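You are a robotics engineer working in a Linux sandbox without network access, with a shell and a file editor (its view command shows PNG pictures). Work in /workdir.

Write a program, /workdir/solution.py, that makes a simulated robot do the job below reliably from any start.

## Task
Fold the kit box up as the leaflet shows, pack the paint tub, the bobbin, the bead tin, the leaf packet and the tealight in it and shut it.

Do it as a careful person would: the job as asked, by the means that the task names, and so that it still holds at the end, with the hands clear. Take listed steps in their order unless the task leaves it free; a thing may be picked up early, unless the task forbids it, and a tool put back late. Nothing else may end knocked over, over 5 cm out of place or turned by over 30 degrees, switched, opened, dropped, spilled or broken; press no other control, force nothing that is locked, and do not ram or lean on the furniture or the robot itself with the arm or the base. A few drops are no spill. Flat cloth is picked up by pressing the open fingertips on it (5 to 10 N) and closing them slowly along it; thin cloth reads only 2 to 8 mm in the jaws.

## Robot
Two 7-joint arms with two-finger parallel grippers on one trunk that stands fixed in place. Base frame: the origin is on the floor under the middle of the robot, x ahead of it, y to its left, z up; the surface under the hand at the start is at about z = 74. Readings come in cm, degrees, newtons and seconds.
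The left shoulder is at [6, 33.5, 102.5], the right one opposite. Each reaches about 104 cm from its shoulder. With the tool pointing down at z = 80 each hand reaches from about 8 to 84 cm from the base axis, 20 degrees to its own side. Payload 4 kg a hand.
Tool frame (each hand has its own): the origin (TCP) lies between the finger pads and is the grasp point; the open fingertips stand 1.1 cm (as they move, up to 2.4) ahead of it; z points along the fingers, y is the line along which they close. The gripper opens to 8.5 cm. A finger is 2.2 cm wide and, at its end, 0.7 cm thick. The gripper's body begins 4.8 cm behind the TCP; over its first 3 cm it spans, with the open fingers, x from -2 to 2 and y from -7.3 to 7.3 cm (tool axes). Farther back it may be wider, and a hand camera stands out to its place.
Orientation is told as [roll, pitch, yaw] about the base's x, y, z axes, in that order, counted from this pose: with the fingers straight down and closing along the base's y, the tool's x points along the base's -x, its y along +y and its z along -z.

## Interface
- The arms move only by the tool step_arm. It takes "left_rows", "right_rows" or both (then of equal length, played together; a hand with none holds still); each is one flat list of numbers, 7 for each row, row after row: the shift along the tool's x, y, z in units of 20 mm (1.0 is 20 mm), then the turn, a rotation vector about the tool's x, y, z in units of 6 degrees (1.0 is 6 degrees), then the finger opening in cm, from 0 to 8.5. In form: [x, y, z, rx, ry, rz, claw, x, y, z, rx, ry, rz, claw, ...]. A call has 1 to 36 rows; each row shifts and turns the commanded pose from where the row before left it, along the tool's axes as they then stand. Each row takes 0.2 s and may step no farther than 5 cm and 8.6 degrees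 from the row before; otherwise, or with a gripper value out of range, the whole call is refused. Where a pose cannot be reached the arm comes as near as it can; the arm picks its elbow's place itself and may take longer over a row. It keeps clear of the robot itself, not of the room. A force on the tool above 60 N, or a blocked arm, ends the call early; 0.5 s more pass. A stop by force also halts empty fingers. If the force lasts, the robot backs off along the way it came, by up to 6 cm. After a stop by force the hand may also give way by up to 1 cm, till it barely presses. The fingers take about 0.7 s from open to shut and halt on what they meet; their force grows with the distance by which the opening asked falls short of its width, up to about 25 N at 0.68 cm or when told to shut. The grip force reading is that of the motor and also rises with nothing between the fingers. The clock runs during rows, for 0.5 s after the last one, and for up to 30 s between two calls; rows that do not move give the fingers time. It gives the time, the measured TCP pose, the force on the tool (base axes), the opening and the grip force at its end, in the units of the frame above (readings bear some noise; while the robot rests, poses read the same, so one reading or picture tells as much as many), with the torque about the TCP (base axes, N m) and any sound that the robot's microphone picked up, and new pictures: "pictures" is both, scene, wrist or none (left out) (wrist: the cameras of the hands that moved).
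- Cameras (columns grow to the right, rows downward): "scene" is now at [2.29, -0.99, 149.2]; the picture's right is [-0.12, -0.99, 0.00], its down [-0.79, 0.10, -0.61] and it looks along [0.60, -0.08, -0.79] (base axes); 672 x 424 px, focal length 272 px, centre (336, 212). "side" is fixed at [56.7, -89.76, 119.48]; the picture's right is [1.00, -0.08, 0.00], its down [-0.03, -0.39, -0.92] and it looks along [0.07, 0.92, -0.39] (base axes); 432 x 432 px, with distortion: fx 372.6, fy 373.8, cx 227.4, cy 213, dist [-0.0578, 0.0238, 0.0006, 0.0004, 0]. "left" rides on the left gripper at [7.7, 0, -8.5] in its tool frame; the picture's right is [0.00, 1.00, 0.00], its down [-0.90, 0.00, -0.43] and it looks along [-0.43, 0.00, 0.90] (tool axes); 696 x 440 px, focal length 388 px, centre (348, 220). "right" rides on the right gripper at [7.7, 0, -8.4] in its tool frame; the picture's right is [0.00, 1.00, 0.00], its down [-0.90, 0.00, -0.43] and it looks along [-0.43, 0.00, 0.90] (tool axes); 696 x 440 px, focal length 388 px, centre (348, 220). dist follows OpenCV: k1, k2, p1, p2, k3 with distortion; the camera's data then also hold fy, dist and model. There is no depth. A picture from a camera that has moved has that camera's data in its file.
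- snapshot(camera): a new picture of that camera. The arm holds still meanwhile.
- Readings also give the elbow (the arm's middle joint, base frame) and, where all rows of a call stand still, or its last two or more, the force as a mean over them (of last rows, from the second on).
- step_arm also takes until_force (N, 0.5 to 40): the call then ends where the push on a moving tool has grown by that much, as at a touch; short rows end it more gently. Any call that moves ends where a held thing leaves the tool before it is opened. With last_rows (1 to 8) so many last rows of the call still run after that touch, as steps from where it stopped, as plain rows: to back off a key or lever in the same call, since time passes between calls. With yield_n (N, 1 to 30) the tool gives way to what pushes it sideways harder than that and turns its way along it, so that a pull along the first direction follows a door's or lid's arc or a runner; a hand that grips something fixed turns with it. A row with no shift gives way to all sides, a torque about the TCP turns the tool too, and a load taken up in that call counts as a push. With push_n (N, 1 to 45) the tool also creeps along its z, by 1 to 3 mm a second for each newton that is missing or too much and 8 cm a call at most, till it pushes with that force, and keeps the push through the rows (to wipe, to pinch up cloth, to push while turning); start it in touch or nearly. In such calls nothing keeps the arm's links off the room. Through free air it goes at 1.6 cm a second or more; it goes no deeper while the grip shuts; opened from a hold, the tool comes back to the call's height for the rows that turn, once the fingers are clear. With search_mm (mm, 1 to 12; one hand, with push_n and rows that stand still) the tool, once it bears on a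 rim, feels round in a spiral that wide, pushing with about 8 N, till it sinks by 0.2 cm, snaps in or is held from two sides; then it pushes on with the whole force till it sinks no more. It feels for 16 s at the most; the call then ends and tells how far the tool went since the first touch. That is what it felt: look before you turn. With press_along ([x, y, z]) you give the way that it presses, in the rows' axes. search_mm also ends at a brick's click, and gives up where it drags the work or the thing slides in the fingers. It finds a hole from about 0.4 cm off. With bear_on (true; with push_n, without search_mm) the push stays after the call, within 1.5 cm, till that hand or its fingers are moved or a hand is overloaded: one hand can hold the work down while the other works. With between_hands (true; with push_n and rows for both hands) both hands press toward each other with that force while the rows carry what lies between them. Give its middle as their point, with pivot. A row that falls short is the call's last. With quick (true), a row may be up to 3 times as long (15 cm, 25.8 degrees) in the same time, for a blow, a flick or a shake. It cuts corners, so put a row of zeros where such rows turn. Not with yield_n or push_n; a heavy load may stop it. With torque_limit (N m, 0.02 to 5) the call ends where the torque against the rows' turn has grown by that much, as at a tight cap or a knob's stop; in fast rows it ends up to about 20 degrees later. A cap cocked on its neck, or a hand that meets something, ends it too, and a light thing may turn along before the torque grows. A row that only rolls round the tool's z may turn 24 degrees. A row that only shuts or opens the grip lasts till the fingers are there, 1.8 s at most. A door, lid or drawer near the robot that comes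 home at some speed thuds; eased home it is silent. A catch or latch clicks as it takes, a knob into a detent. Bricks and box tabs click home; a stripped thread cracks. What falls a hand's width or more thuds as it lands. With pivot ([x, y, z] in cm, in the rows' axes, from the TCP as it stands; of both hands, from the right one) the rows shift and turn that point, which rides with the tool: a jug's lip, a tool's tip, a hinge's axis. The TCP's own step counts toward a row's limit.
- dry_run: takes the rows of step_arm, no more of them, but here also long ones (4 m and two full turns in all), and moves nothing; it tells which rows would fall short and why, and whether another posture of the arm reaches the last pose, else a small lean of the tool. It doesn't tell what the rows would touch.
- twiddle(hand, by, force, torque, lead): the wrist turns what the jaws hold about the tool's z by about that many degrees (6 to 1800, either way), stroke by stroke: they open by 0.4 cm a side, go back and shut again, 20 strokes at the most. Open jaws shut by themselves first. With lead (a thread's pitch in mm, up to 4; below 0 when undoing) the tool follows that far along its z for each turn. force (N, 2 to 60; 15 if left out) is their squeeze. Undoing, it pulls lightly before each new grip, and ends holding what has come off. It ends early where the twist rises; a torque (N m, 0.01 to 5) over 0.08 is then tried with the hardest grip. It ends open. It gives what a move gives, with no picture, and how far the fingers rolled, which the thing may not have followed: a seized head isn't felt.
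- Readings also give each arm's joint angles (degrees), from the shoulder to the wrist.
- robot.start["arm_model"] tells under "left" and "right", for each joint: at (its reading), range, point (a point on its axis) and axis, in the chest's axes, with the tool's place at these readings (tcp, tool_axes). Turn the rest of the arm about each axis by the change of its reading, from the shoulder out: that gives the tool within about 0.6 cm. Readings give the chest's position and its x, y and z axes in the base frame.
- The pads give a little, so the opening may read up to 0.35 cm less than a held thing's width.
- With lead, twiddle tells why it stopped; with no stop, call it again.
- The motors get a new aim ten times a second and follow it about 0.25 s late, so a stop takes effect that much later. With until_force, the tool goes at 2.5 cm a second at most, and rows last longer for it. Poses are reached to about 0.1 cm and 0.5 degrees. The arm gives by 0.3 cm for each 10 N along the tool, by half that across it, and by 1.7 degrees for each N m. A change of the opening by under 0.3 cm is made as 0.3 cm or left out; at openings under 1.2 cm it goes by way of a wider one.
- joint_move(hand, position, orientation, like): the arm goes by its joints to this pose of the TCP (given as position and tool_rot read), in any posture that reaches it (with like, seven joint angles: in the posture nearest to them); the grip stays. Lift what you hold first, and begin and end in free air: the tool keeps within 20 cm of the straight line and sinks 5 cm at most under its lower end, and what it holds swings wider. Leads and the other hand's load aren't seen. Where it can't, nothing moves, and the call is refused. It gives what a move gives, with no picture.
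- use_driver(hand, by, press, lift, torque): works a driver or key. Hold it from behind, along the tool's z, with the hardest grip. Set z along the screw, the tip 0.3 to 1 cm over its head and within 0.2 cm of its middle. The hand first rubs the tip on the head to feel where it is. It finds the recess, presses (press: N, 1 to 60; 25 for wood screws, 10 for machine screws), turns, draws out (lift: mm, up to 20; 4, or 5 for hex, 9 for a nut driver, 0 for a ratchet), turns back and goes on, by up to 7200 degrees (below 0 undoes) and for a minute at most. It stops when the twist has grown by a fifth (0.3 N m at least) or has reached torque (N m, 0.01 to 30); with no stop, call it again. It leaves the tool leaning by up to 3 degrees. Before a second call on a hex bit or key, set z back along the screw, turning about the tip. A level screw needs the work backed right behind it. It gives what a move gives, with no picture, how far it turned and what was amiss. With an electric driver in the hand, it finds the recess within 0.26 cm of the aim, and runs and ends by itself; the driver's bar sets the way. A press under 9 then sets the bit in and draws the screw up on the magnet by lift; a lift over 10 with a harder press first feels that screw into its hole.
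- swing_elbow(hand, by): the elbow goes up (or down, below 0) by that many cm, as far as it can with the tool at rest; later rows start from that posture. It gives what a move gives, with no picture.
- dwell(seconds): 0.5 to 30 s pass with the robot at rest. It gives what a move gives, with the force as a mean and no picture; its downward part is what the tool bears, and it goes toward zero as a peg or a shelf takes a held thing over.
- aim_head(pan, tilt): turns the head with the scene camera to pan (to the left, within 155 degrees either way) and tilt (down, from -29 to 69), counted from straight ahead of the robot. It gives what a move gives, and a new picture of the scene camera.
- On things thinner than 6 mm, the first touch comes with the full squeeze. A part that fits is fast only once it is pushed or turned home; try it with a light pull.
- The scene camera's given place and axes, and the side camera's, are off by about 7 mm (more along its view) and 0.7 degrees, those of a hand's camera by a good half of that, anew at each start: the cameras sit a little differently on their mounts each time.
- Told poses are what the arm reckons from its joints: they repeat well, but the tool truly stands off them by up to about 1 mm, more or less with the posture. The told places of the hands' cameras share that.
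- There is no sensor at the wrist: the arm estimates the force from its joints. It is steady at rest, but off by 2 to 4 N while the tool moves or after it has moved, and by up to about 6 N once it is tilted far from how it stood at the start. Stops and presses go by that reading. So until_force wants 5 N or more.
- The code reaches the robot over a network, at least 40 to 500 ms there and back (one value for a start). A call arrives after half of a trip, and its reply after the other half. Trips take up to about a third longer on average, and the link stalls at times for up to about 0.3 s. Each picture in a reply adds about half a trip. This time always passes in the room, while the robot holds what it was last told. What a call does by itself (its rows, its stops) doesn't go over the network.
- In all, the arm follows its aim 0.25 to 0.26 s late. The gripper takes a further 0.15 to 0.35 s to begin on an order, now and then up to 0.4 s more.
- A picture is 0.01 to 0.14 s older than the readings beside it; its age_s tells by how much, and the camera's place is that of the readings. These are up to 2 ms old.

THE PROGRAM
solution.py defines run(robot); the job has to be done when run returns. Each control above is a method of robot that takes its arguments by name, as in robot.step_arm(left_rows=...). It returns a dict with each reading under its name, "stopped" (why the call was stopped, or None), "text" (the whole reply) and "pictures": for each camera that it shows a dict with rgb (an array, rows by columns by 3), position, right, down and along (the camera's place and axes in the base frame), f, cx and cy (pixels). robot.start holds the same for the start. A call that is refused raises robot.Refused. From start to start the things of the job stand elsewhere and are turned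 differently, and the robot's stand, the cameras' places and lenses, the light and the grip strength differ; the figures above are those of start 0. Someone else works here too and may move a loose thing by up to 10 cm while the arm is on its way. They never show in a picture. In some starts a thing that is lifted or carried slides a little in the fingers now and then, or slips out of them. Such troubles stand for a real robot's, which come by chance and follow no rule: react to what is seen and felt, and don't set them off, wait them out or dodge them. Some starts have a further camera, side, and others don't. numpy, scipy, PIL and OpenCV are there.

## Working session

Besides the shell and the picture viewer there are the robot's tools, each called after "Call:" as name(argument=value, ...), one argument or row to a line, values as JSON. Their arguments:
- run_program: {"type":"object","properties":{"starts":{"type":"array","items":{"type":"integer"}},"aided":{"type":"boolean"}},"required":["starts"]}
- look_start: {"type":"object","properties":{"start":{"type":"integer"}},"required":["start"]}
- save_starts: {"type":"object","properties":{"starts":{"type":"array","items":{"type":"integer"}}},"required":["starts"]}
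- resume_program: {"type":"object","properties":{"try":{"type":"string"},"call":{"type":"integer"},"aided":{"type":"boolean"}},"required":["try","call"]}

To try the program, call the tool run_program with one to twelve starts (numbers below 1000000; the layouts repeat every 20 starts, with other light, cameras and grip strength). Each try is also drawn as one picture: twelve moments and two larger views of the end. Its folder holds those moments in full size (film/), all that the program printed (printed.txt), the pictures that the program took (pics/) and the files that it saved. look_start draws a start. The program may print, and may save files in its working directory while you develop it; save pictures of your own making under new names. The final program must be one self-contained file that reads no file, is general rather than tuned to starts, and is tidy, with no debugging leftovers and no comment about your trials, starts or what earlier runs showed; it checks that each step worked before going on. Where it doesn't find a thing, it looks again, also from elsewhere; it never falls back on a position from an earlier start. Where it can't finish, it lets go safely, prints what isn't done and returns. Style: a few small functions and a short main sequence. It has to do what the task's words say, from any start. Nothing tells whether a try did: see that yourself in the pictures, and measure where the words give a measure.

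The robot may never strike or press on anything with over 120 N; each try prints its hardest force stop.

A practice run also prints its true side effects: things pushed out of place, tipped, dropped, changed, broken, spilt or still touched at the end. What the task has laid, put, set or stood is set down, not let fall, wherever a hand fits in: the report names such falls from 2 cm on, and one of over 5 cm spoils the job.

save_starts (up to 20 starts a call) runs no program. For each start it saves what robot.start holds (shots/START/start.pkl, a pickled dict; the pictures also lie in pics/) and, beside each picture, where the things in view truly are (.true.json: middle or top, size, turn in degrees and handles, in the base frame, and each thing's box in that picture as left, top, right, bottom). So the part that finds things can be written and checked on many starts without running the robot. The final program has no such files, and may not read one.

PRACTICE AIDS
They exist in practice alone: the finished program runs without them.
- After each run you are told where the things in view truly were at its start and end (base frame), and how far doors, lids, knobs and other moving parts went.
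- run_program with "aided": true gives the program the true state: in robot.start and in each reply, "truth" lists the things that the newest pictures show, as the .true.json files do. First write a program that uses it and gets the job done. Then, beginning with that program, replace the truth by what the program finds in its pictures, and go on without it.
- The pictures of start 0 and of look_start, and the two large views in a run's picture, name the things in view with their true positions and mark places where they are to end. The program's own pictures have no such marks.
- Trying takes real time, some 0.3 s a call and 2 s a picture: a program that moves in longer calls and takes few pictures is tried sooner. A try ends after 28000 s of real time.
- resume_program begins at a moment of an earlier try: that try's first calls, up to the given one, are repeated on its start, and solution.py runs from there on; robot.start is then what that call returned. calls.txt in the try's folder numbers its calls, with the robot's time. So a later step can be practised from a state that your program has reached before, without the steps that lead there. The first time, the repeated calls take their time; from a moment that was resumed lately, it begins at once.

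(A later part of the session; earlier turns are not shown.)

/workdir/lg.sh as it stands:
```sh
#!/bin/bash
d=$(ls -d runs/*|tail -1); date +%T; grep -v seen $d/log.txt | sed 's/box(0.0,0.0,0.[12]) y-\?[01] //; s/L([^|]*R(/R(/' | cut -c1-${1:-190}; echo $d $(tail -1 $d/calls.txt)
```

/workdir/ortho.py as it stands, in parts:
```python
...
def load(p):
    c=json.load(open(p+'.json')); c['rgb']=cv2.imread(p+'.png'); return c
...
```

View /workdir/v/scenes0.png

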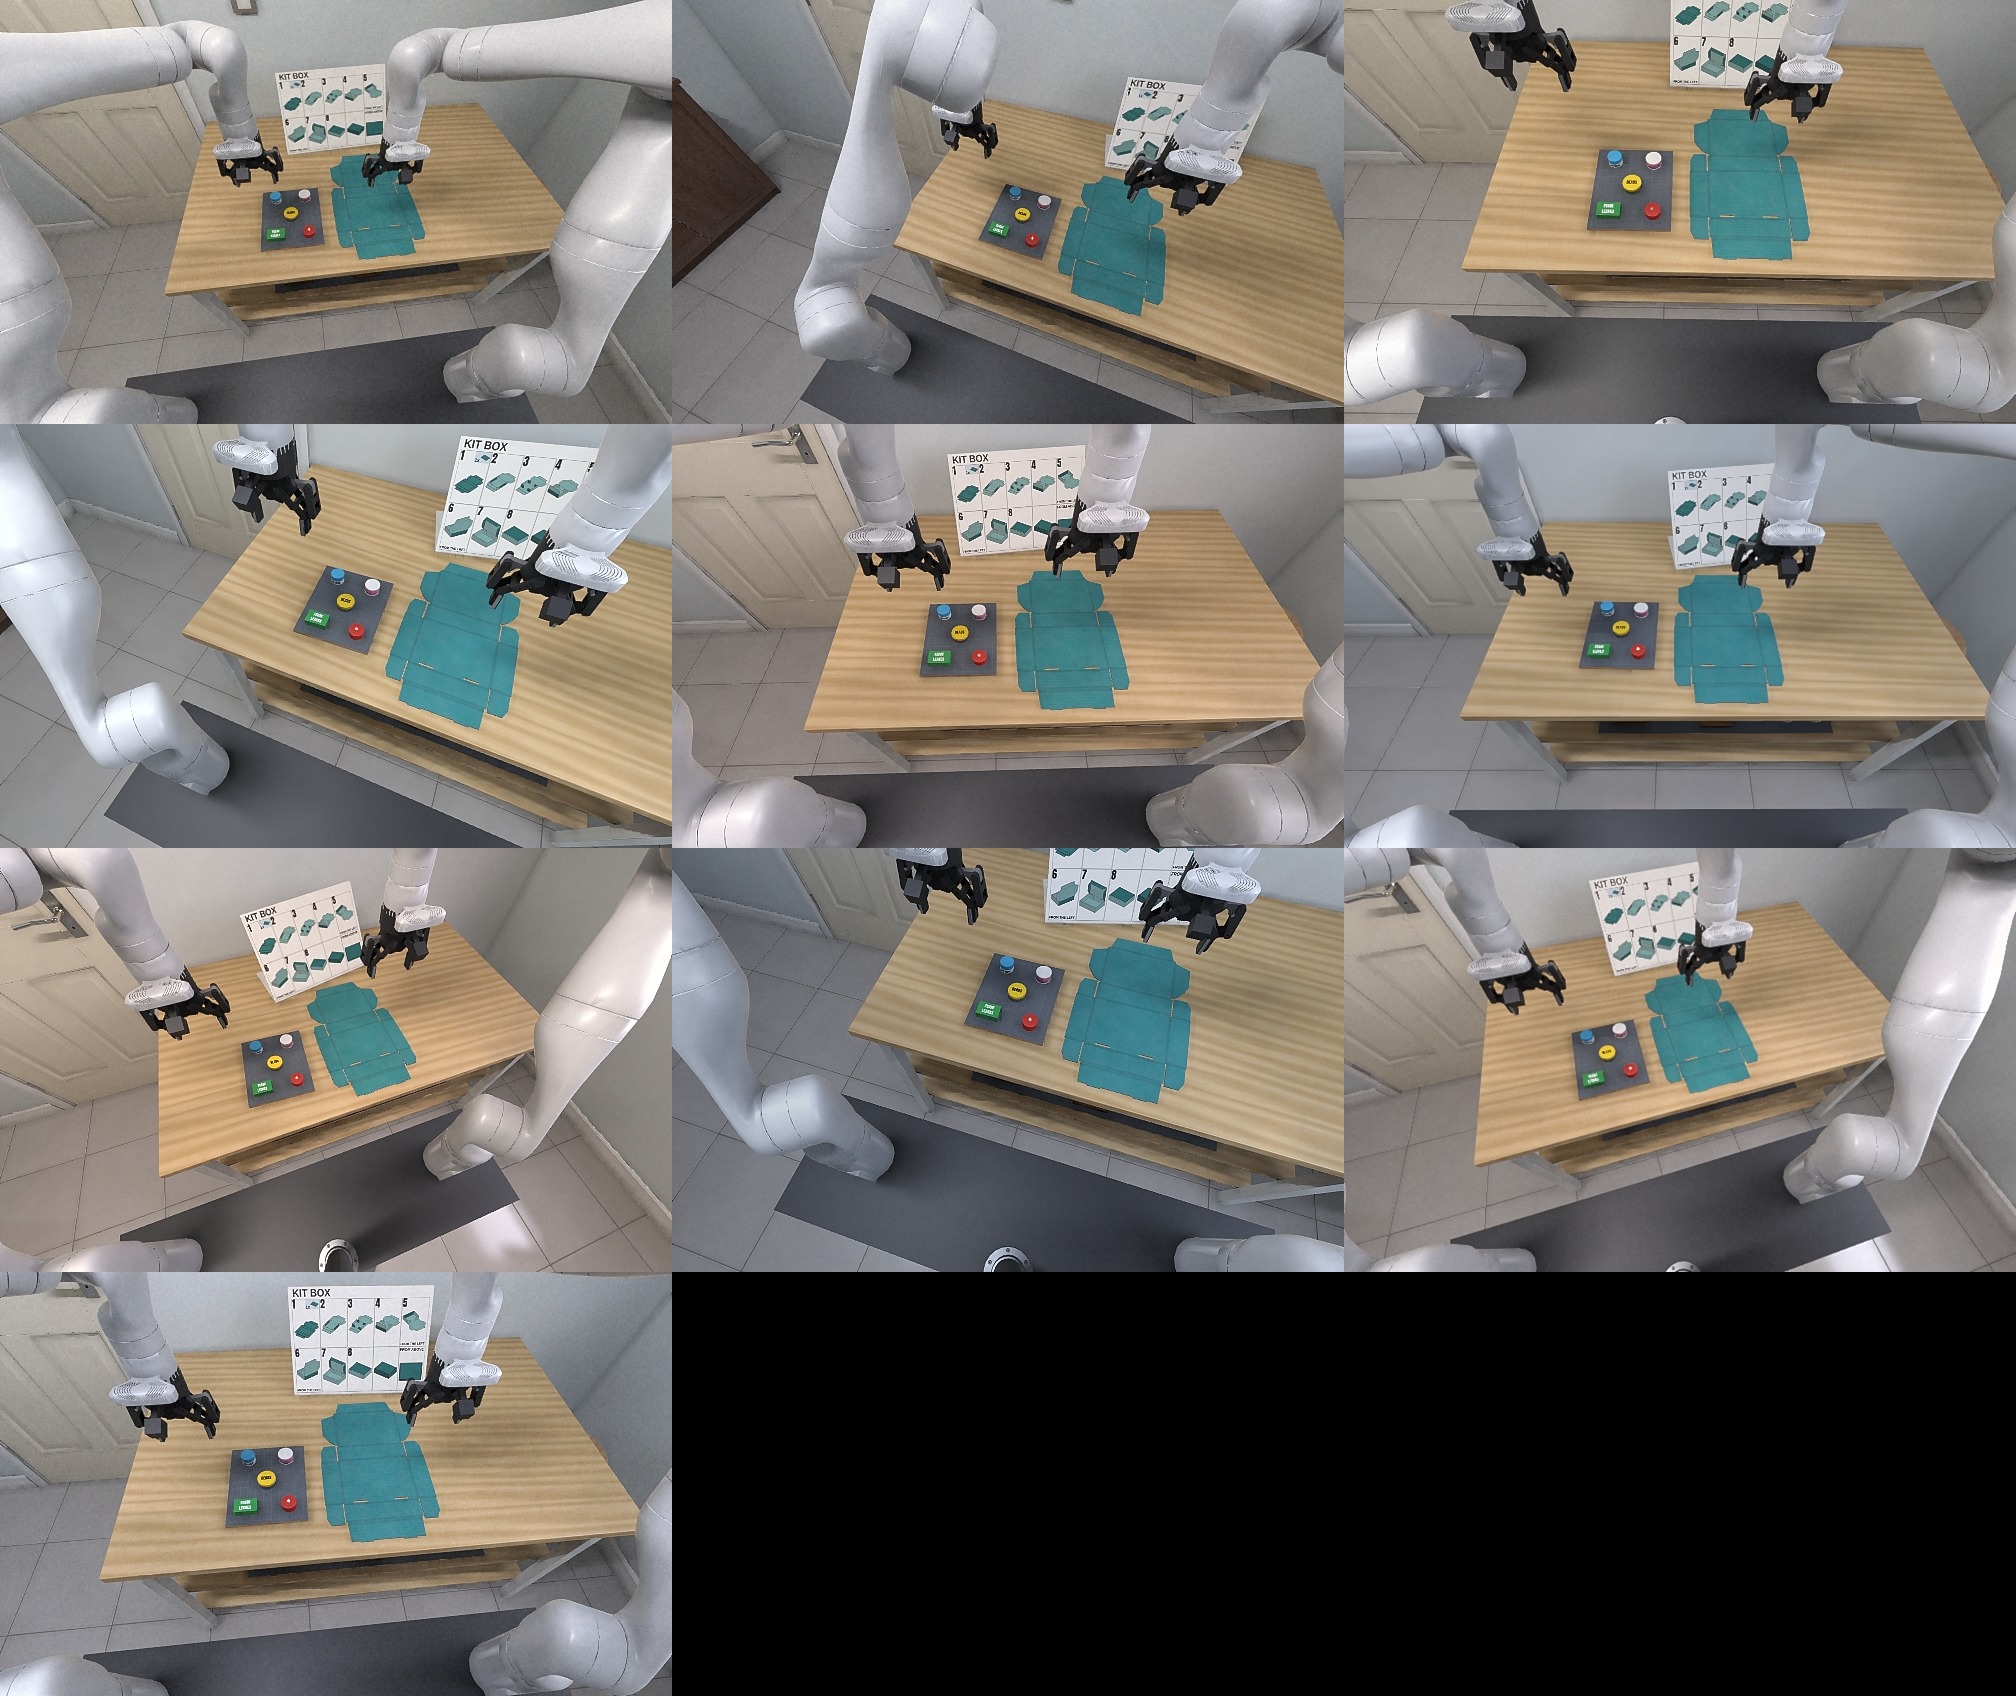

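```bash
cd /workdir && for r in 030 031 037 038 039; do echo == $r; cat runs/${r}_start9/log.txt | sed 's/box(0.0,0.0,0.[12]) y-\?[01] //; s/L([^|]*R(/R(/' | cut -c1-150 | head -${N:-42}; done | grep -v '^$' | head -120
```

```text
== 030
[bear] #3 L(-0.19,5.92,0.10) e(0.2,-0.1,-0.2) F(-3.9,5.3,23.1) |   
z0=-0.02 r0=4.85
[pry] #8 R(0.09,-13.82,3.18) e(0.1,-0.8,0.1) F(1.6,-11.5,5.2) | RS=41  
[off] #9 R(0.01,-16.67,3.60) F(0.4,0.4,-0.3) | RS=16  
[fold] #11 R(0.06,-7.60,2.84) F(3.8,-3.1,1.8) | RS=131  
seen 132.2 r 4.05
[over] #12 R(0.03,-7.35,2.57) F(2.4,-3.9,5.2) | RS=136 RFE=-4 RBE=-4  
seen 137.4 r 4.02
[over] #13 R(-0.00,-7.06,2.27) e(0.0,-0.4,0.3) F(-1.0,-9.7,10.0) | RS=143 RFE=-18 RBE=-18  
seen 143.2 r 4.05
[over] #14 R(0.02,-6.88,2.06) e(0.1,-0.5,0.4) F(-1.6,-11.8,11.0) | RS=147 RFE=-28 RBE=-28 box(0.1,0.0,0.1) y0  
seen 147.2 r 4.08
[over] #15 R(0.02,-6.85,2.03) e(0.1,-0.5,0.4) F(-1.4,-11.3,10.7) | RFE=-32 RBE=-32 box(0.1,0.0,0.1) y0  
seen 147.8 r 4.09
[wait] #16 R(0.04,-6.75,1.85) e(0.1,-0.4,0.2) F(-0.2,-9.6,8.1) | RS=152 RFE=-47 RBE=-47 box(0.1,0.0,0.1) y0  
seen 150.6 r 4.07
[release] #17 R(-0.02,-13.64,6.36) F(0.9,-1.2,-0.1) | RS=89 RFE=-22 RBE=-22 box(0.1,0.0,0.1) y0  
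[out] #18 R(-0.05,-8.08,8.02) F(1.9,-0.5,-0.8) | RS=79 box(0.1,-0.1,0.1) y0  
[look] #19 R(-0.05,-14.03,13.90) F(2.2,-0.6,-1.8) |  box(0.1,-0.1,0.1) y0  
[bear] #24 R(-0.05,-4.95,0.60) e(0.3,0.0,0.3) F(0.3,-0.5,23.7) |  box(0.1,-0.1,0.1) y0  
z0=-0.16 r0=4.86
[pry] #29 L(0.15,13.63,3.21) e(0.1,0.6,0.3) F(-0.9,9.9,5.0) | LS=44  
[off] #30 L(0.01,16.69,3.81) F(0.2,-1.5,1.2) | LS=18  
[fold] #32 L(0.08,7.58,3.10) F(3.0,0.9,2.3) | LS=127  
seen 130.0 r 4.26
[over] #33 L(0.07,7.16,2.73) e(0.1,-0.0,0.2) F(2.1,2.1,3.0) | LS=134  
seen 137.5 r 4.27
[over] #34 L(0.04,6.83,2.39) e(0.1,0.0,0.6) F(1.1,3.2,7.9) | LS=141 LFE=-12 LBE=-12  
seen 143.8 r 4.29
[over] #35 L(0.05,6.70,2.25) e(0.1,-0.1,0.8) F(0.8,2.6,10.3) | LS=144 LFE=-20 LBE=-19  
seen 146.3 r 4.30
[over] #36 L(0.06,6.65,2.14) e(0.2,-0.2,0.9) F(0.4,1.4,11.7) | LS=145 LFE=-24 LBE=-24  
seen 147.9 r 4.27
[wait] #37 R(-0.04,-4.93,0.61) F(0.8,-2.2,23.3) | LS=146 LFE=-28 LBE=-28  
seen 148.9 r 4.28
[release] #38 L(-0.01,13.68,6.60) F(0.5,-0.8,-0.4) | LS=86 LFE=-12 LBE=-12  
[out] #39 L(-0.02,8.05,8.22) F(-0.7,-1.0,0.2) | LS=84  
[ear] #41 L(-4.54,6.19,2.35) F(-1.4,-0.1,1.1) | LS=83 LFE=144  
[release] #42 L(-9.90,7.87,8.09) F(0.9,-0.7,1.2) | LS=81 LFE=74  
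[ear] #44 L(4.51,6.11,2.39) F(1.5,-1.9,-1.0) | LBE=141  
[release] #45 L(9.89,7.82,8.17) F(-0.4,-0.4,-0.8) | LS=78 LBE=73  
[in] #46 L(-0.02,13.16,7.44) F(-0.5,0.2,-1.3) | LS=87  
== 031
[bear] #3 R(4.15,-2.57,0.56) e(0.5,-0.0,0.3) F(0.0,0.2,24.1) | LS=87 RS=90 LFE=74 RFE=78 LBE=73 RBE=75  
z0=-0.20 r0=5.39
[pry] #8 L(-16.70,2.07,3.76) e(-0.6,0.1,-0.1) F(-9.1,3.2,4.0) | WT=32 IW=15 box(0.2,0.0,0.1) y-1  
[off] #9 L(-19.99,2.02,3.98) F(0.9,0.2,1.3) | WT=10 IW=-0 box(0.2,0.0,0.1) y-1  
[up90] #11 L(-5.44,1.95,7.88) F(-3.2,-1.5,3.9) | RS=83 LFE=87 RFE=88 RBE=68 FW=81 WT=48 IW=12  
[pre-roll] #12 L(-3.82,1.98,6.55) e(0.1,0.0,0.2) F(-0.9,-2.2,6.0) | LS=82 LFE=102 RFE=99 FW=91 WT=57 IW=14  
[wait] #13 R(4.16,-2.58,0.51) F(4.9,-1.9,24.4) |   
[release] #14 L(-18.15,2.00,11.01) F(0.5,-1.5,0.8) | RFE=81 FW=49 WT=30 IW=3  
[snap] #15 |   
== 037
[roll90] #2 L(-5.08,1.48,5.99) e(0.1,-0.0,0.3) F(-1.3,-0.9,5.5) g5.8 | RS=81 LFE=99 RFE=99 LBE=73 RBE=67 FW=92 WT=50 IW=17  
[th52] #3 L(-5.25,1.48,2.89) e(0.1,-0.0,0.5) F(-1.7,-1.4,4.4) g4.56 | LS=90 RS=90 LFE=91 RFE=92 FW=90 WT=97 IW=24 stopped in row 11 (left hand): the h
[th20] #4 L(-6.19,1.41,1.13) F(-3.0,-0.6,4.8) g2.44 | LFE=90 RFE=90 IW=61  
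[shut] #5 L(-6.30,1.44,1.16) F(-2.8,-3.2,2.4) g2.2 | FW=89 WT=91 IW=70  
[t6] #6 L(-6.60,1.42,1.22) e(-0.4,-0.1,-0.1) F(-8.1,0.0,4.7) g1.48 | WT=73 IW=98  
[t-3] #7 L(-6.59,1.48,1.20) F(-5.6,-0.2,4.6) g1.48 | RFE=91 FW=90 WT=70 IW=102 box(0.1,0.0,0.1) y-1  
[t6] #8 L(-6.75,1.45,1.22) F(0.4,-3.9,2.7) g1.12 | RFE=90 WT=70 IW=109 box(0.1,0.0,0.1) y-1  
[t-3] #9 L(-6.86,1.49,1.20) F(-5.2,1.0,4.8) g1.0 | WT=72 IW=108 box(0.1,0.0,0.1) y-1  
[t6] #10 L(-6.73,1.46,1.17) F(5.0,-4.0,0.7) g1.16 | WT=70 box(0.1,0.0,0.1) y-1  
[t-3] #11 L(-6.84,1.50,1.11) F(-5.7,0.5,2.8) g1.0 | WT=78 IW=103 box(0.1,0.0,0.1) y-1  
[wait] #12 R(3.12,-1.55,0.45) F(1.5,-1.2,24.1) |  box(0.1,0.0,0.1) y-1  
[snap] #12 |  box(0.1,0.0,0.1) y-1  
[open] #13 L(-6.83,1.50,1.16) F(-0.5,0.1,0.3) g3.04 | FW=90 IW=102 box(0.1,0.0,0.1) y-1  
[up] #14 L(-6.53,1.42,14.79) e(0.3,-0.1,-0.2) F(-0.3,-0.3,0.8) g3.04 | LS=89 box(0.1,0.0,0.1) y-1  
[wait] #15 R(3.13,-1.53,0.48) F(1.3,-1.2,24.3) |  box(0.1,0.0,0.1) y-1  
== 038
[z5.0] #2 L(-6.28,1.56,5.19) F(0.5,0.7,2.9) | RS=90 LFE=90 RFE=90 LBE=73 RBE=67 FW=90 WT=78 IW=101  
[z4.6] #3 L(-6.27,1.59,5.11) e(0.0,0.1,0.5) F(0.0,1.3,8.0) | WT=81 IW=98  ['heard: click, click']
[z4.2] #4 L(-6.17,1.56,5.05) e(0.1,0.1,0.8) F(-0.7,2.7,12.6) | FW=90  
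[z3.8] #5 L(-6.14,1.57,4.93) e(0.2,0.1,1.1) F(-0.9,3.3,16.6) | WT=88 IW=91  
3, 58.4, -57.8, 81.3, -111.4]
left_elbow: [18.18, -4.4, 117.49]
right_position: [56.37, -20.46, 76.7]
right_tool_rot: [-18.9, -10.8, -178.9]
right_contact_force: [1.6, -1.2, 23.7]
right_still pressing with: 24
right_ft_torque: [0.16, 0.09, 0.29]
right_grip_width: 0.0
right_finger_force: 20.6
right_joint angles: [-1.4, 53.9, -7.1, 81.0, -16.3, 56.4, 6.4]
right_elbow: [39.91, -34.39, 127.28]
left joints allow a turn about the tool's z of: [330.0, -70.0]
chest position: [-0.07, 0.03, 102.47]
chest axes: [[1.0, 0.0, 0.0007], [0.0, 1.0, -0.0003], [-0.0007, 0.0003, 1.0]]
head pan, tilt: [-6.3, 55.5]
[up] #6 L(-6.31,1.57,12.05) F(1.0,-0.1,-0.3) | LS=89 FW=89  
[wait] #7 R(3.05,-1.53,0.45) F(1.3,-1.2,24.2) |   
== 039
[pinch] #4 L(-6.73,-0.00,1.95) F(-0.2,-0.4,1.0) g0.96 | LS=89 RS=90 LFE=90 LBE=73 RBE=67 FW=90 WT=88 IW=92 box(0.2,0.0,0.2) y-1  
[drag] #5 L(-14.02,0.02,1.97) F(1.4,-0.8,1.1) g0.96 |  box(-7.1,0.1,0.2) y-1  
[free] #6 L(-14.06,0.02,9.01) F(0.3,-1.1,-0.2) g4.04 | WT=87 box(-7.2,0.1,0.2) y-1  
[bear] #9 L(-0.98,1.98,0.42) e(0.4,-0.0,0.1) F(-2.1,4.9,23.5) |  box(0.1,0.0,0.1) y-1  
[look] #10 R(18.05,-4.91,15.96) F(1.0,0.0,-1.4) |   
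z0=-0.00 r0=22.23
[pry] #15 R(30.30,-3.24,1.96) e(0.5,-0.2,0.0) F(10.5,-3.9,-0.6) | BW=2 LID=4 box(-0.2,-0.1,0.1) y-1  
[pry] #16 R(29.52,-3.23,5.75) e(0.4,-0.2,-0.0) F(9.8,-3.3,1.1) | BW=5 FL=2 box(-0.2,-0.1,0.1) y-1  
[pry] #17 R(27.98,-3.22,9.32) e(0.2,-0.2,-0.1) F(7.2,-2.7,0.3) | FL=4 box(-0.2,-0.1,0.1) y-1  
[pry] #18 R(25.82,-2.95,12.62) F(0.9,-0.1,-2.5) | BW=-0 box(-0.2,-0.1,0.1) y-1  
[off] #19 R(30.66,-2.91,13.17) e(-1.4,0.1,0.1) F(1.6,0.8,-0.4) |  box(-0.2,-0.1,0.1) y-1  ['right hand out of reach, approached as far as the arm can:
```

```bash
cd /workdir && python3 - <<'E'
import numpy as np, glob
from PIL import Image
fs=['shots/9/pics/000_left.png','shots/2/pics/000_left.png','shots/0/pics/000_left.png','shots/14/pics/000_left.png']
W=Image.new('RGB',(696*2,440*2))
for i,f in enumerate(fs): W.paste(Image.open(f),((i%2)*696,(i//2)*440))
W.save('v/a.png')
E
```

```text
(no output)
```

View /workdir/v/a.png

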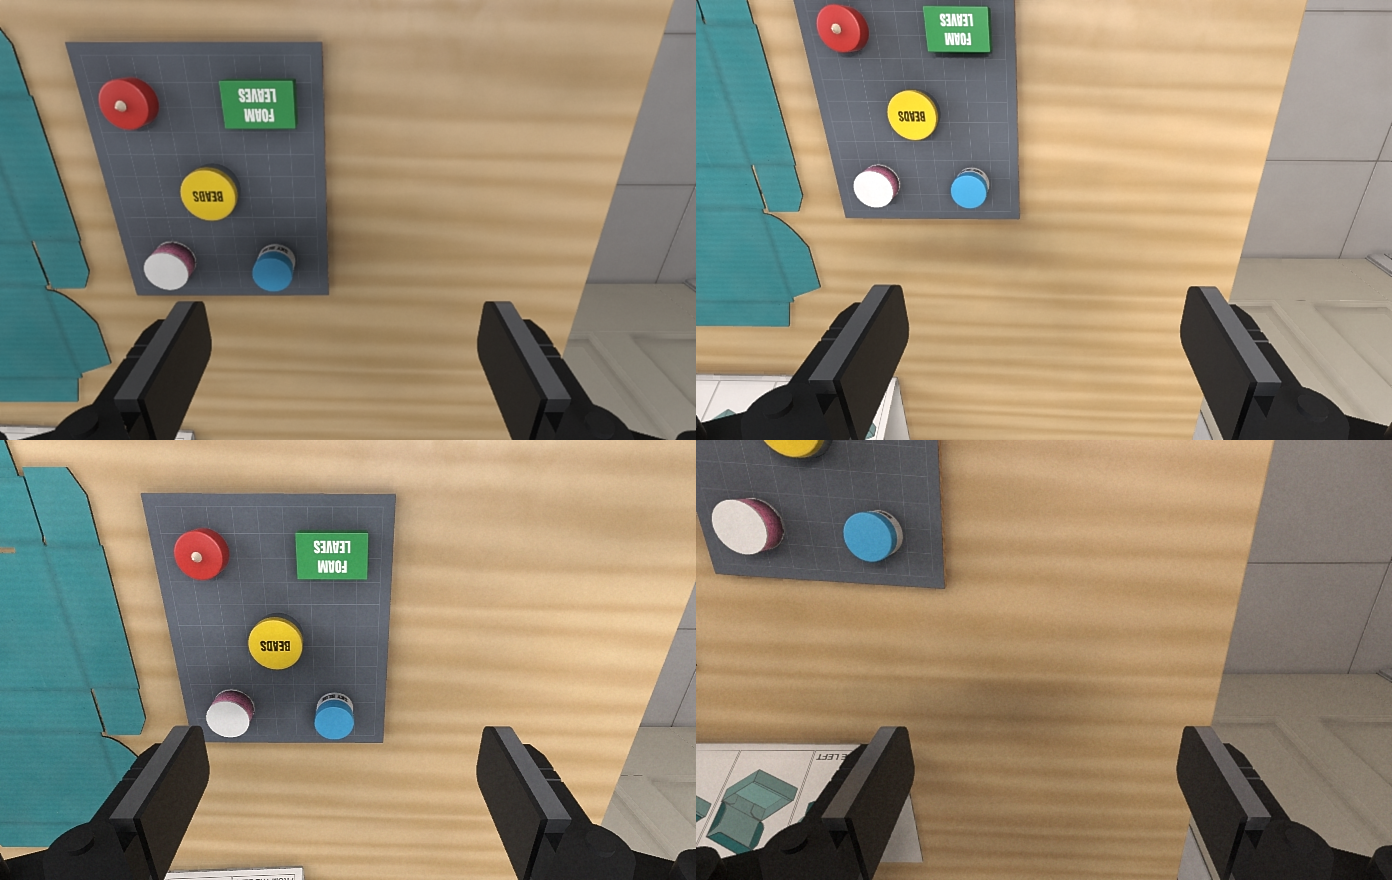

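```bash
cd /workdir && cat > lay.py <<'E'
import numpy as np, itertools
from scipy.optimize import minimize
rng=np.random.default_rng(0)
G={'tub':(1.8,1.8,3.0,1.4),'bobbin':(2,2,2.4,0.9),'tin':(2.3,2.3,2.2,0.8),'packet':(1.8,2.8,2.0,0.6),'tea':(1.9,1.9,1.9,0.6)}
ext=lambda h:np.interp(h,[0,1.8,1.9,4.7],[0.75,0.8,1.3,3.1])
def rect(c,a,hx,hy,n=5):
    u=np.array([np.cos(a),np.sin(a)]); v=np.array([-u[1],u[0]]); t=np.linspace(-1,1,n)
    return np.array([c+u*hx*i+v*hy*j for i in t for j in(-1,1)]+[c+u*hx*i+v*hy*j for j in t for i in(-1,1)])
def sdf(name,c,a,P):
    d=P-c
    if name!='packet': return np.hypot(*d.T)-G[name][0]
    q=np.abs(d@np.array([[np.cos(a),-np.sin(a)],[np.sin(a),np.cos(a)]]))-[1.8,2.8]
    return np.hypot(*np.maximum(q,0).T)+np.minimum(q.max(1),0)
def clear(order,C,A):
    out=[]
    for i,n in enumerate(order):
        r,l,h,z=G[n]; u=np.array([np.cos(A[i]),np.sin(A[i])]); t=np.linspace(0,6.283,24)
        O=rect(C[i],A[i],r,l) if n=='packet' else C[i]+r*np.c_[np.cos(t),np.sin(t)]
        out+=[O[:,0].min()+5.3,5.9-O[:,0].max(),8.6-abs(O[:,1]).max()]
        W=rect(C[i],A[i],r+0.3+ext(5.1-0.25-z),1.1)
        out+=[W[:,0].min()+6.275,6.725-W[:,0].max(),9.525-abs(W[:,1]).max()]
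        for j in range(i):
            F=rect(C[i],A[i],r+0.3+ext(G[order[j]][2]-z),1.1,9)
            out+=[sdf(order[j],C[j],A[j],F).min(),sdf(order[j],C[j],A[j],O).min()]
    return np.array(out)
res=[]
for k in range(260):
    order=list(rng.permutation(list(G))); A=rng.choice([0,np.pi/2],5,p=[.35,.65])
    base=np.array([[-3,4.5],[3,4.5],[-3,-4.5],[3,-4.5],[0,0]])[rng.permutation(5)]+rng.normal(0,1,(5,2)) if k%2 else rng.uniform(-1,1,(5,2))*[3,6.5]
    f=lambda v:clear(order,v[:10].reshape(5,2),A)-v[10]
    r=minimize(lambda v:-v[10],np.r_[base.ravel(),-1],constraints={'type':'ineq','fun':f},method='SLSQP',options={'maxiter':25})
    C=r.x[:10].reshape(5,2); res.append((clear(order,C,A).min(),[(n,tuple(np.round(c,1)),int(np.degrees(a))) for n,c,a in zip(order,C,A)]))
for r in sorted(res,key=lambda r:-r[0])[:8]: print(round(r[0],2),str(r[1]).replace('np.float64','').replace('np.str_',''))
E
timeout 560 python3 lay.py
```

```text
0.65 [(('tea'), ((1.1), (6.1)), 0), (('bobbin'), ((-2.7), (3.5)), 90), (('tub'), ((1.7), (-6.2)), 0), (('tin'), ((-2.4), (-3.6)), 90), (('packet'), ((2.4), (0.4)), 90)]
0.64 [(('bobbin'), ((1.2), (6.0)), 0), (('tub'), ((-2.9), (4.2)), 90), (('tea'), ((-2.8), (-2.0)), 90), (('packet'), ((2.5), (0.4)), 90), (('tin'), ((0.8), (-5.7)), 0)]
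0.58 [(('tea'), ((1.1), (-6.1)), 0), (('bobbin'), ((1.2), (6.0)), 0), (('packet'), ((2.5), (-0.7)), 90), (('tub'), ((-2.9), (-4.5)), 90), (('tin'), ((-2.4), (2.8)), 90)]
0.57 [(('tea'), ((3.4), (-3.5)), 90), (('packet'), ((-1.9), (-2.1)), 90), (('tub'), ((-1.3), (-6.2)), 0), (('tin'), ((-2.4), (3.7)), 90), (('bobbin'), ((3.2), (4.0)), 90)]
0.54 [(('tea'), ((3.3), (-4.0)), 90), (('tin'), ((-0.8), (1.7)), 90), (('tub'), ((-1.3), (6.3)), 0), (('bobbin'), ((3.4), (4.1)), 90), (('packet'), ((-2.0), (-4.1)), 90)]
0.54 [(('bobbin'), ((-0.4), (0.7)), 90), (('tub'), ((-2.8), (-4.6)), 90), (('packet'), ((2.4), (-4.1)), 90), (('tin'), ((-0.5), (5.7)), 0), (('tea'), ((3.5), (3.1)), 90)]
0.49 [(('packet'), ((-0.9), (5.2)), 0), (('tub'), ((-1.4), (-1.8)), 0), (('tea'), ((2.8), (-1.4)), 90), (('bobbin'), ((3.4), (4.1)), 90), (('tin'), ((0.9), (-5.8)), 0)]
0.49 [(('tin'), ((1.3), (1.6)), 90), (('tea'), ((1.0), (6.2)), 0), (('bobbin'), ((-2.8), (4.0)), 90), (('packet'), ((2.6), (-4.1)), 90), (('tub'), ((-2.6), (-4.6)), 90)]
```

```bash
cd /workdir && sed -i 's/A=rng.choice(\[0,np.pi\/2\],5,p=\[.35,.65\])/A=np.full(5,np.pi\/2)/; s/range(260)/range(220)/' lay.py && timeout 560 python3 lay.py
```

```text
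0.4 [(('tea'), ((-0.2), (0.5)), 90), (('bobbin'), ((-2.9), (-4.2)), 90), (('tin'), ((3.2), (3.6)), 90), (('packet'), ((2.7), (-4.2)), 90), (('tub'), ((-3.1), (4.7)), 90)]
0.37 [(('tea'), ((3.6), (-4.1)), 90), (('bobbin'), ((3.4), (3.1)), 90), (('tub'), ((-3.1), (-4.8)), 90), (('packet'), ((-2.1), (4.2)), 90), (('tin'), ((0.1), (-1.3)), 90)]
0.37 [(('tea'), ((-0.1), (0.7)), 90), (('tin'), ((3.2), (3.8)), 90), (('tub'), ((-3.1), (4.8)), 90), (('bobbin'), ((3.1), (-4.2)), 90), (('packet'), ((-2.1), (-4.2)), 90)]
0.37 [(('tea'), ((-0.1), (-0.7)), 90), (('packet'), ((-2.1), (4.2)), 90), (('tub'), ((-3.1), (-4.8)), 90), (('tin'), ((3.2), (-3.8)), 90), (('bobbin'), ((3.1), (4.2)), 90)]
0.35 [(('tub'), ((0.3), (1.3)), 90), (('tin'), ((-2.7), (-3.8)), 90), (('packet'), ((2.7), (-4.2)), 90), (('bobbin'), ((-3.0), (4.3)), 90), (('tea'), ((3.6), (3.6)), 90)]
0.35 [(('tin'), ((-2.7), (-3.8)), 90), (('packet'), ((2.7), (-4.3)), 90), (('tub'), ((0.3), (1.0)), 90), (('tea'), ((-3.0), (4.1)), 90), (('bobbin'), ((3.5), (4.3)), 90)]
0.35 [(('tub'), ((-3.2), (4.7)), 90), (('tea'), ((3.6), (4.1)), 90), (('tin'), ((-2.7), (-3.8)), 90), (('packet'), ((2.7), (-4.3)), 90), (('bobbin'), ((0.3), (1.2)), 90)]
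0.35 [(('tub'), ((3.8), (-3.6)), 90), (('tin'), ((3.3), (3.8)), 90), (('bobbin'), ((0.4), (-1.2)), 90), (('tea'), ((-3.1), (-4.0)), 90), (('packet'), ((-2.2), (4.3)), 90)]
```

```bash
cd /workdir && sed -i 's/order=list(rng.permutation(list(G))); A=np.full(5,np.pi\/2)/order=list(G); A=rng.choice([0,np.pi\/2],5,p=[.4,.6])/; s/range(220)/range(500)/' lay.py && timeout 570 python3 lay.py
```

```text
0.58 [('tub', ((-1.3), (6.2)), 0), ('bobbin', ((3.3), (-2.7)), 90), ('tin', ((3.0), (3.7)), 90), ('packet', ((-1.9), (-0.0)), 90), ('tea', ((-0.7), (-6.1)), 0)]
0.56 [('tub', ((-1.3), (-5.2)), 0), ('bobbin', ((-0.7), (-0.4)), 0), ('tin', ((3.0), (-3.5)), 90), ('packet', ((-0.8), (5.2)), 0), ('tea', ((3.4), (3.6)), 90)]
0.56 [('tub', ((-1.3), (-1.3)), 0), ('bobbin', ((3.0), (-1.8)), 90), ('tin', ((-0.1), (-5.7)), 0), ('packet', ((-0.8), (5.0)), 0), ('tea', ((3.4), (4.0)), 90)]
0.56 [('tub', ((-1.3), (-1.3)), 0), ('bobbin', ((-0.8), (-6.0)), 0), ('tin', ((3.0), (-3.1)), 90), ('packet', ((-0.8), (4.0)), 0), ('tea', ((3.4), (2.9)), 90)]
0.54 [('tub', ((-3.0), (-2.7)), 90), ('bobbin', ((3.4), (4.1)), 90), ('tin', ((-2.5), (3.7)), 90), ('packet', ((2.6), (-1.6)), 90), ('tea', ((1.2), (-6.2)), 0)]
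0.54 [('tub', ((3.5), (-2.0)), 90), ('bobbin', ((-2.8), (4.1)), 90), ('tin', ((0.8), (-5.8)), 0), ('packet', ((2.6), (4.1)), 90), ('tea', ((-2.9), (-1.6)), 90)]
0.54 [('tub', ((-2.6), (-4.6)), 90), ('bobbin', ((-0.8), (5.9)), 0), ('tin', ((-0.5), (1.1)), 0), ('packet', ((2.5), (-4.1)), 90), ('tea', ((3.5), (3.8)), 90)]
0.52 [('tub', ((3.6), (2.0)), 90), ('bobbin', ((3.4), (-4.1)), 90), ('tin', ((-2.5), (-3.7)), 90), ('packet', ((-1.5), (2.0)), 90), ('tea', ((-0.7), (6.2)), 0)]
```

```bash
cd /workdir && cat lib0.py ortho.py; python3 - <<'E'
import pickle,numpy as np,cv2
import sys; sys.path.insert(0,'.')
def ortho(pic,c,z=74.25,s=30):
    xs=np.arange(-19,36,1/s); ys=np.arange(16,-16,-1/s); X,Y=np.meshgrid(xs,ys)
    P=np.stack([X+c[0],Y+c[1],np.full_like(X,z)],-1)-pic['position']
    d=P@pic['along']; u=pic['cx']+pic['f']*(P@pic['right'])/d; v=pic['cy']+pic['f']*(P@pic['down'])/d
    return cv2.remap(pic['rgb'],(u-0.5).astype('f4'),(v-0.5).astype('f4'),cv2.INTER_CUBIC)
s=pickle.load(open('shots/4/start.pkl','rb')); im=ortho(s['pictures']['right'],(47.5,-18)).copy()
for x in range(-15,36,5): cv2.line(im,((x+19)*30,0),((x+19)*30,15),(255,0,0),1); cv2.putText(im,str(x),((x+19)*30+2,28),0,.5,(255,0,0))
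for y in range(-15,16,5): cv2.line(im,(0,(16-y)*30),(15,(16-y)*30),(255,0,0),1); cv2.putText(im,str(y),(18,(16-y)*30),0,.5,(255,0,0))
cv2.imwrite('v/a.png',im[...,::-1])
E
```

```text
import numpy as np, cv2
from scipy.spatial.transform import Rotation as Rot, Slerp
R0=np.diag([-1.,1,-1])
def rpy(r=0,p=0,y=0): return Rot.from_euler('xyz',[r,p,y],degrees=True).as_matrix()@R0
def to_rpy(R): return Rot.from_matrix(R@R0).as_euler('xyz',degrees=True)
def ray(c,u,v):
    return np.array(c['along'])+np.array(c['right'])*(u-c['cx'])/c['f']+np.array(c['down'])*(v-c['cy'])/c['f']
def on_z(c,u,v,z):
    d=ray(c,u,v); p=np.array(c['position']); return p+d*(z-p[2])/d[2]
def proj(c,P):
    d=np.asarray(P,float)-np.array(c['position']); w=d@np.array(c['along'])
    return np.stack([c['cx']+c['f']*(d@np.array(c['right']))/w,c['cy']+c['f']*(d@np.array(c['down']))/w],-1)
from lib0 import *
import json
def load(p):
    c=json.load(open(p+'.json')); c['rgb']=cv2.imread(p+'.png'); return c
def ortho(c,x0,x1,y0,y1,z,s=30):
    xs=np.arange(x1,x0,-1/s); ys=np.arange(y1,y0,-1/s)
    X,Y=np.meshgrid(xs,ys,indexing='ij')
    uv=proj(c,np.stack([X,Y,np.full_like(X,z)],-1)).astype(np.float32)
    return cv2.remap(c['rgb'],uv[...,0],uv[...,1],cv2.INTER_CUBIC)
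def grid(im,x0,x1,y0,y1,s,ox,oy):
    for x in range(int(np.ceil(x0-ox)),int(x1-ox)+1):
        r=int((x1-ox-x)*s); cv2.line(im,(0,r),(12,r),(0,0,255),1); cv2.putText(im,str(x),(14,r+4),0,0.4,(0,0,255),1)
    for y in range(int(np.ceil(y0-oy)),int(y1-oy)+1):
        r=int((y1-oy-y)*s); cv2.line(im,(r,0),(r,12),(0,0,255),1); cv2.putText(im,str(y),(r-8,24),0,0.4,(0,0,255),1)
    return im
```

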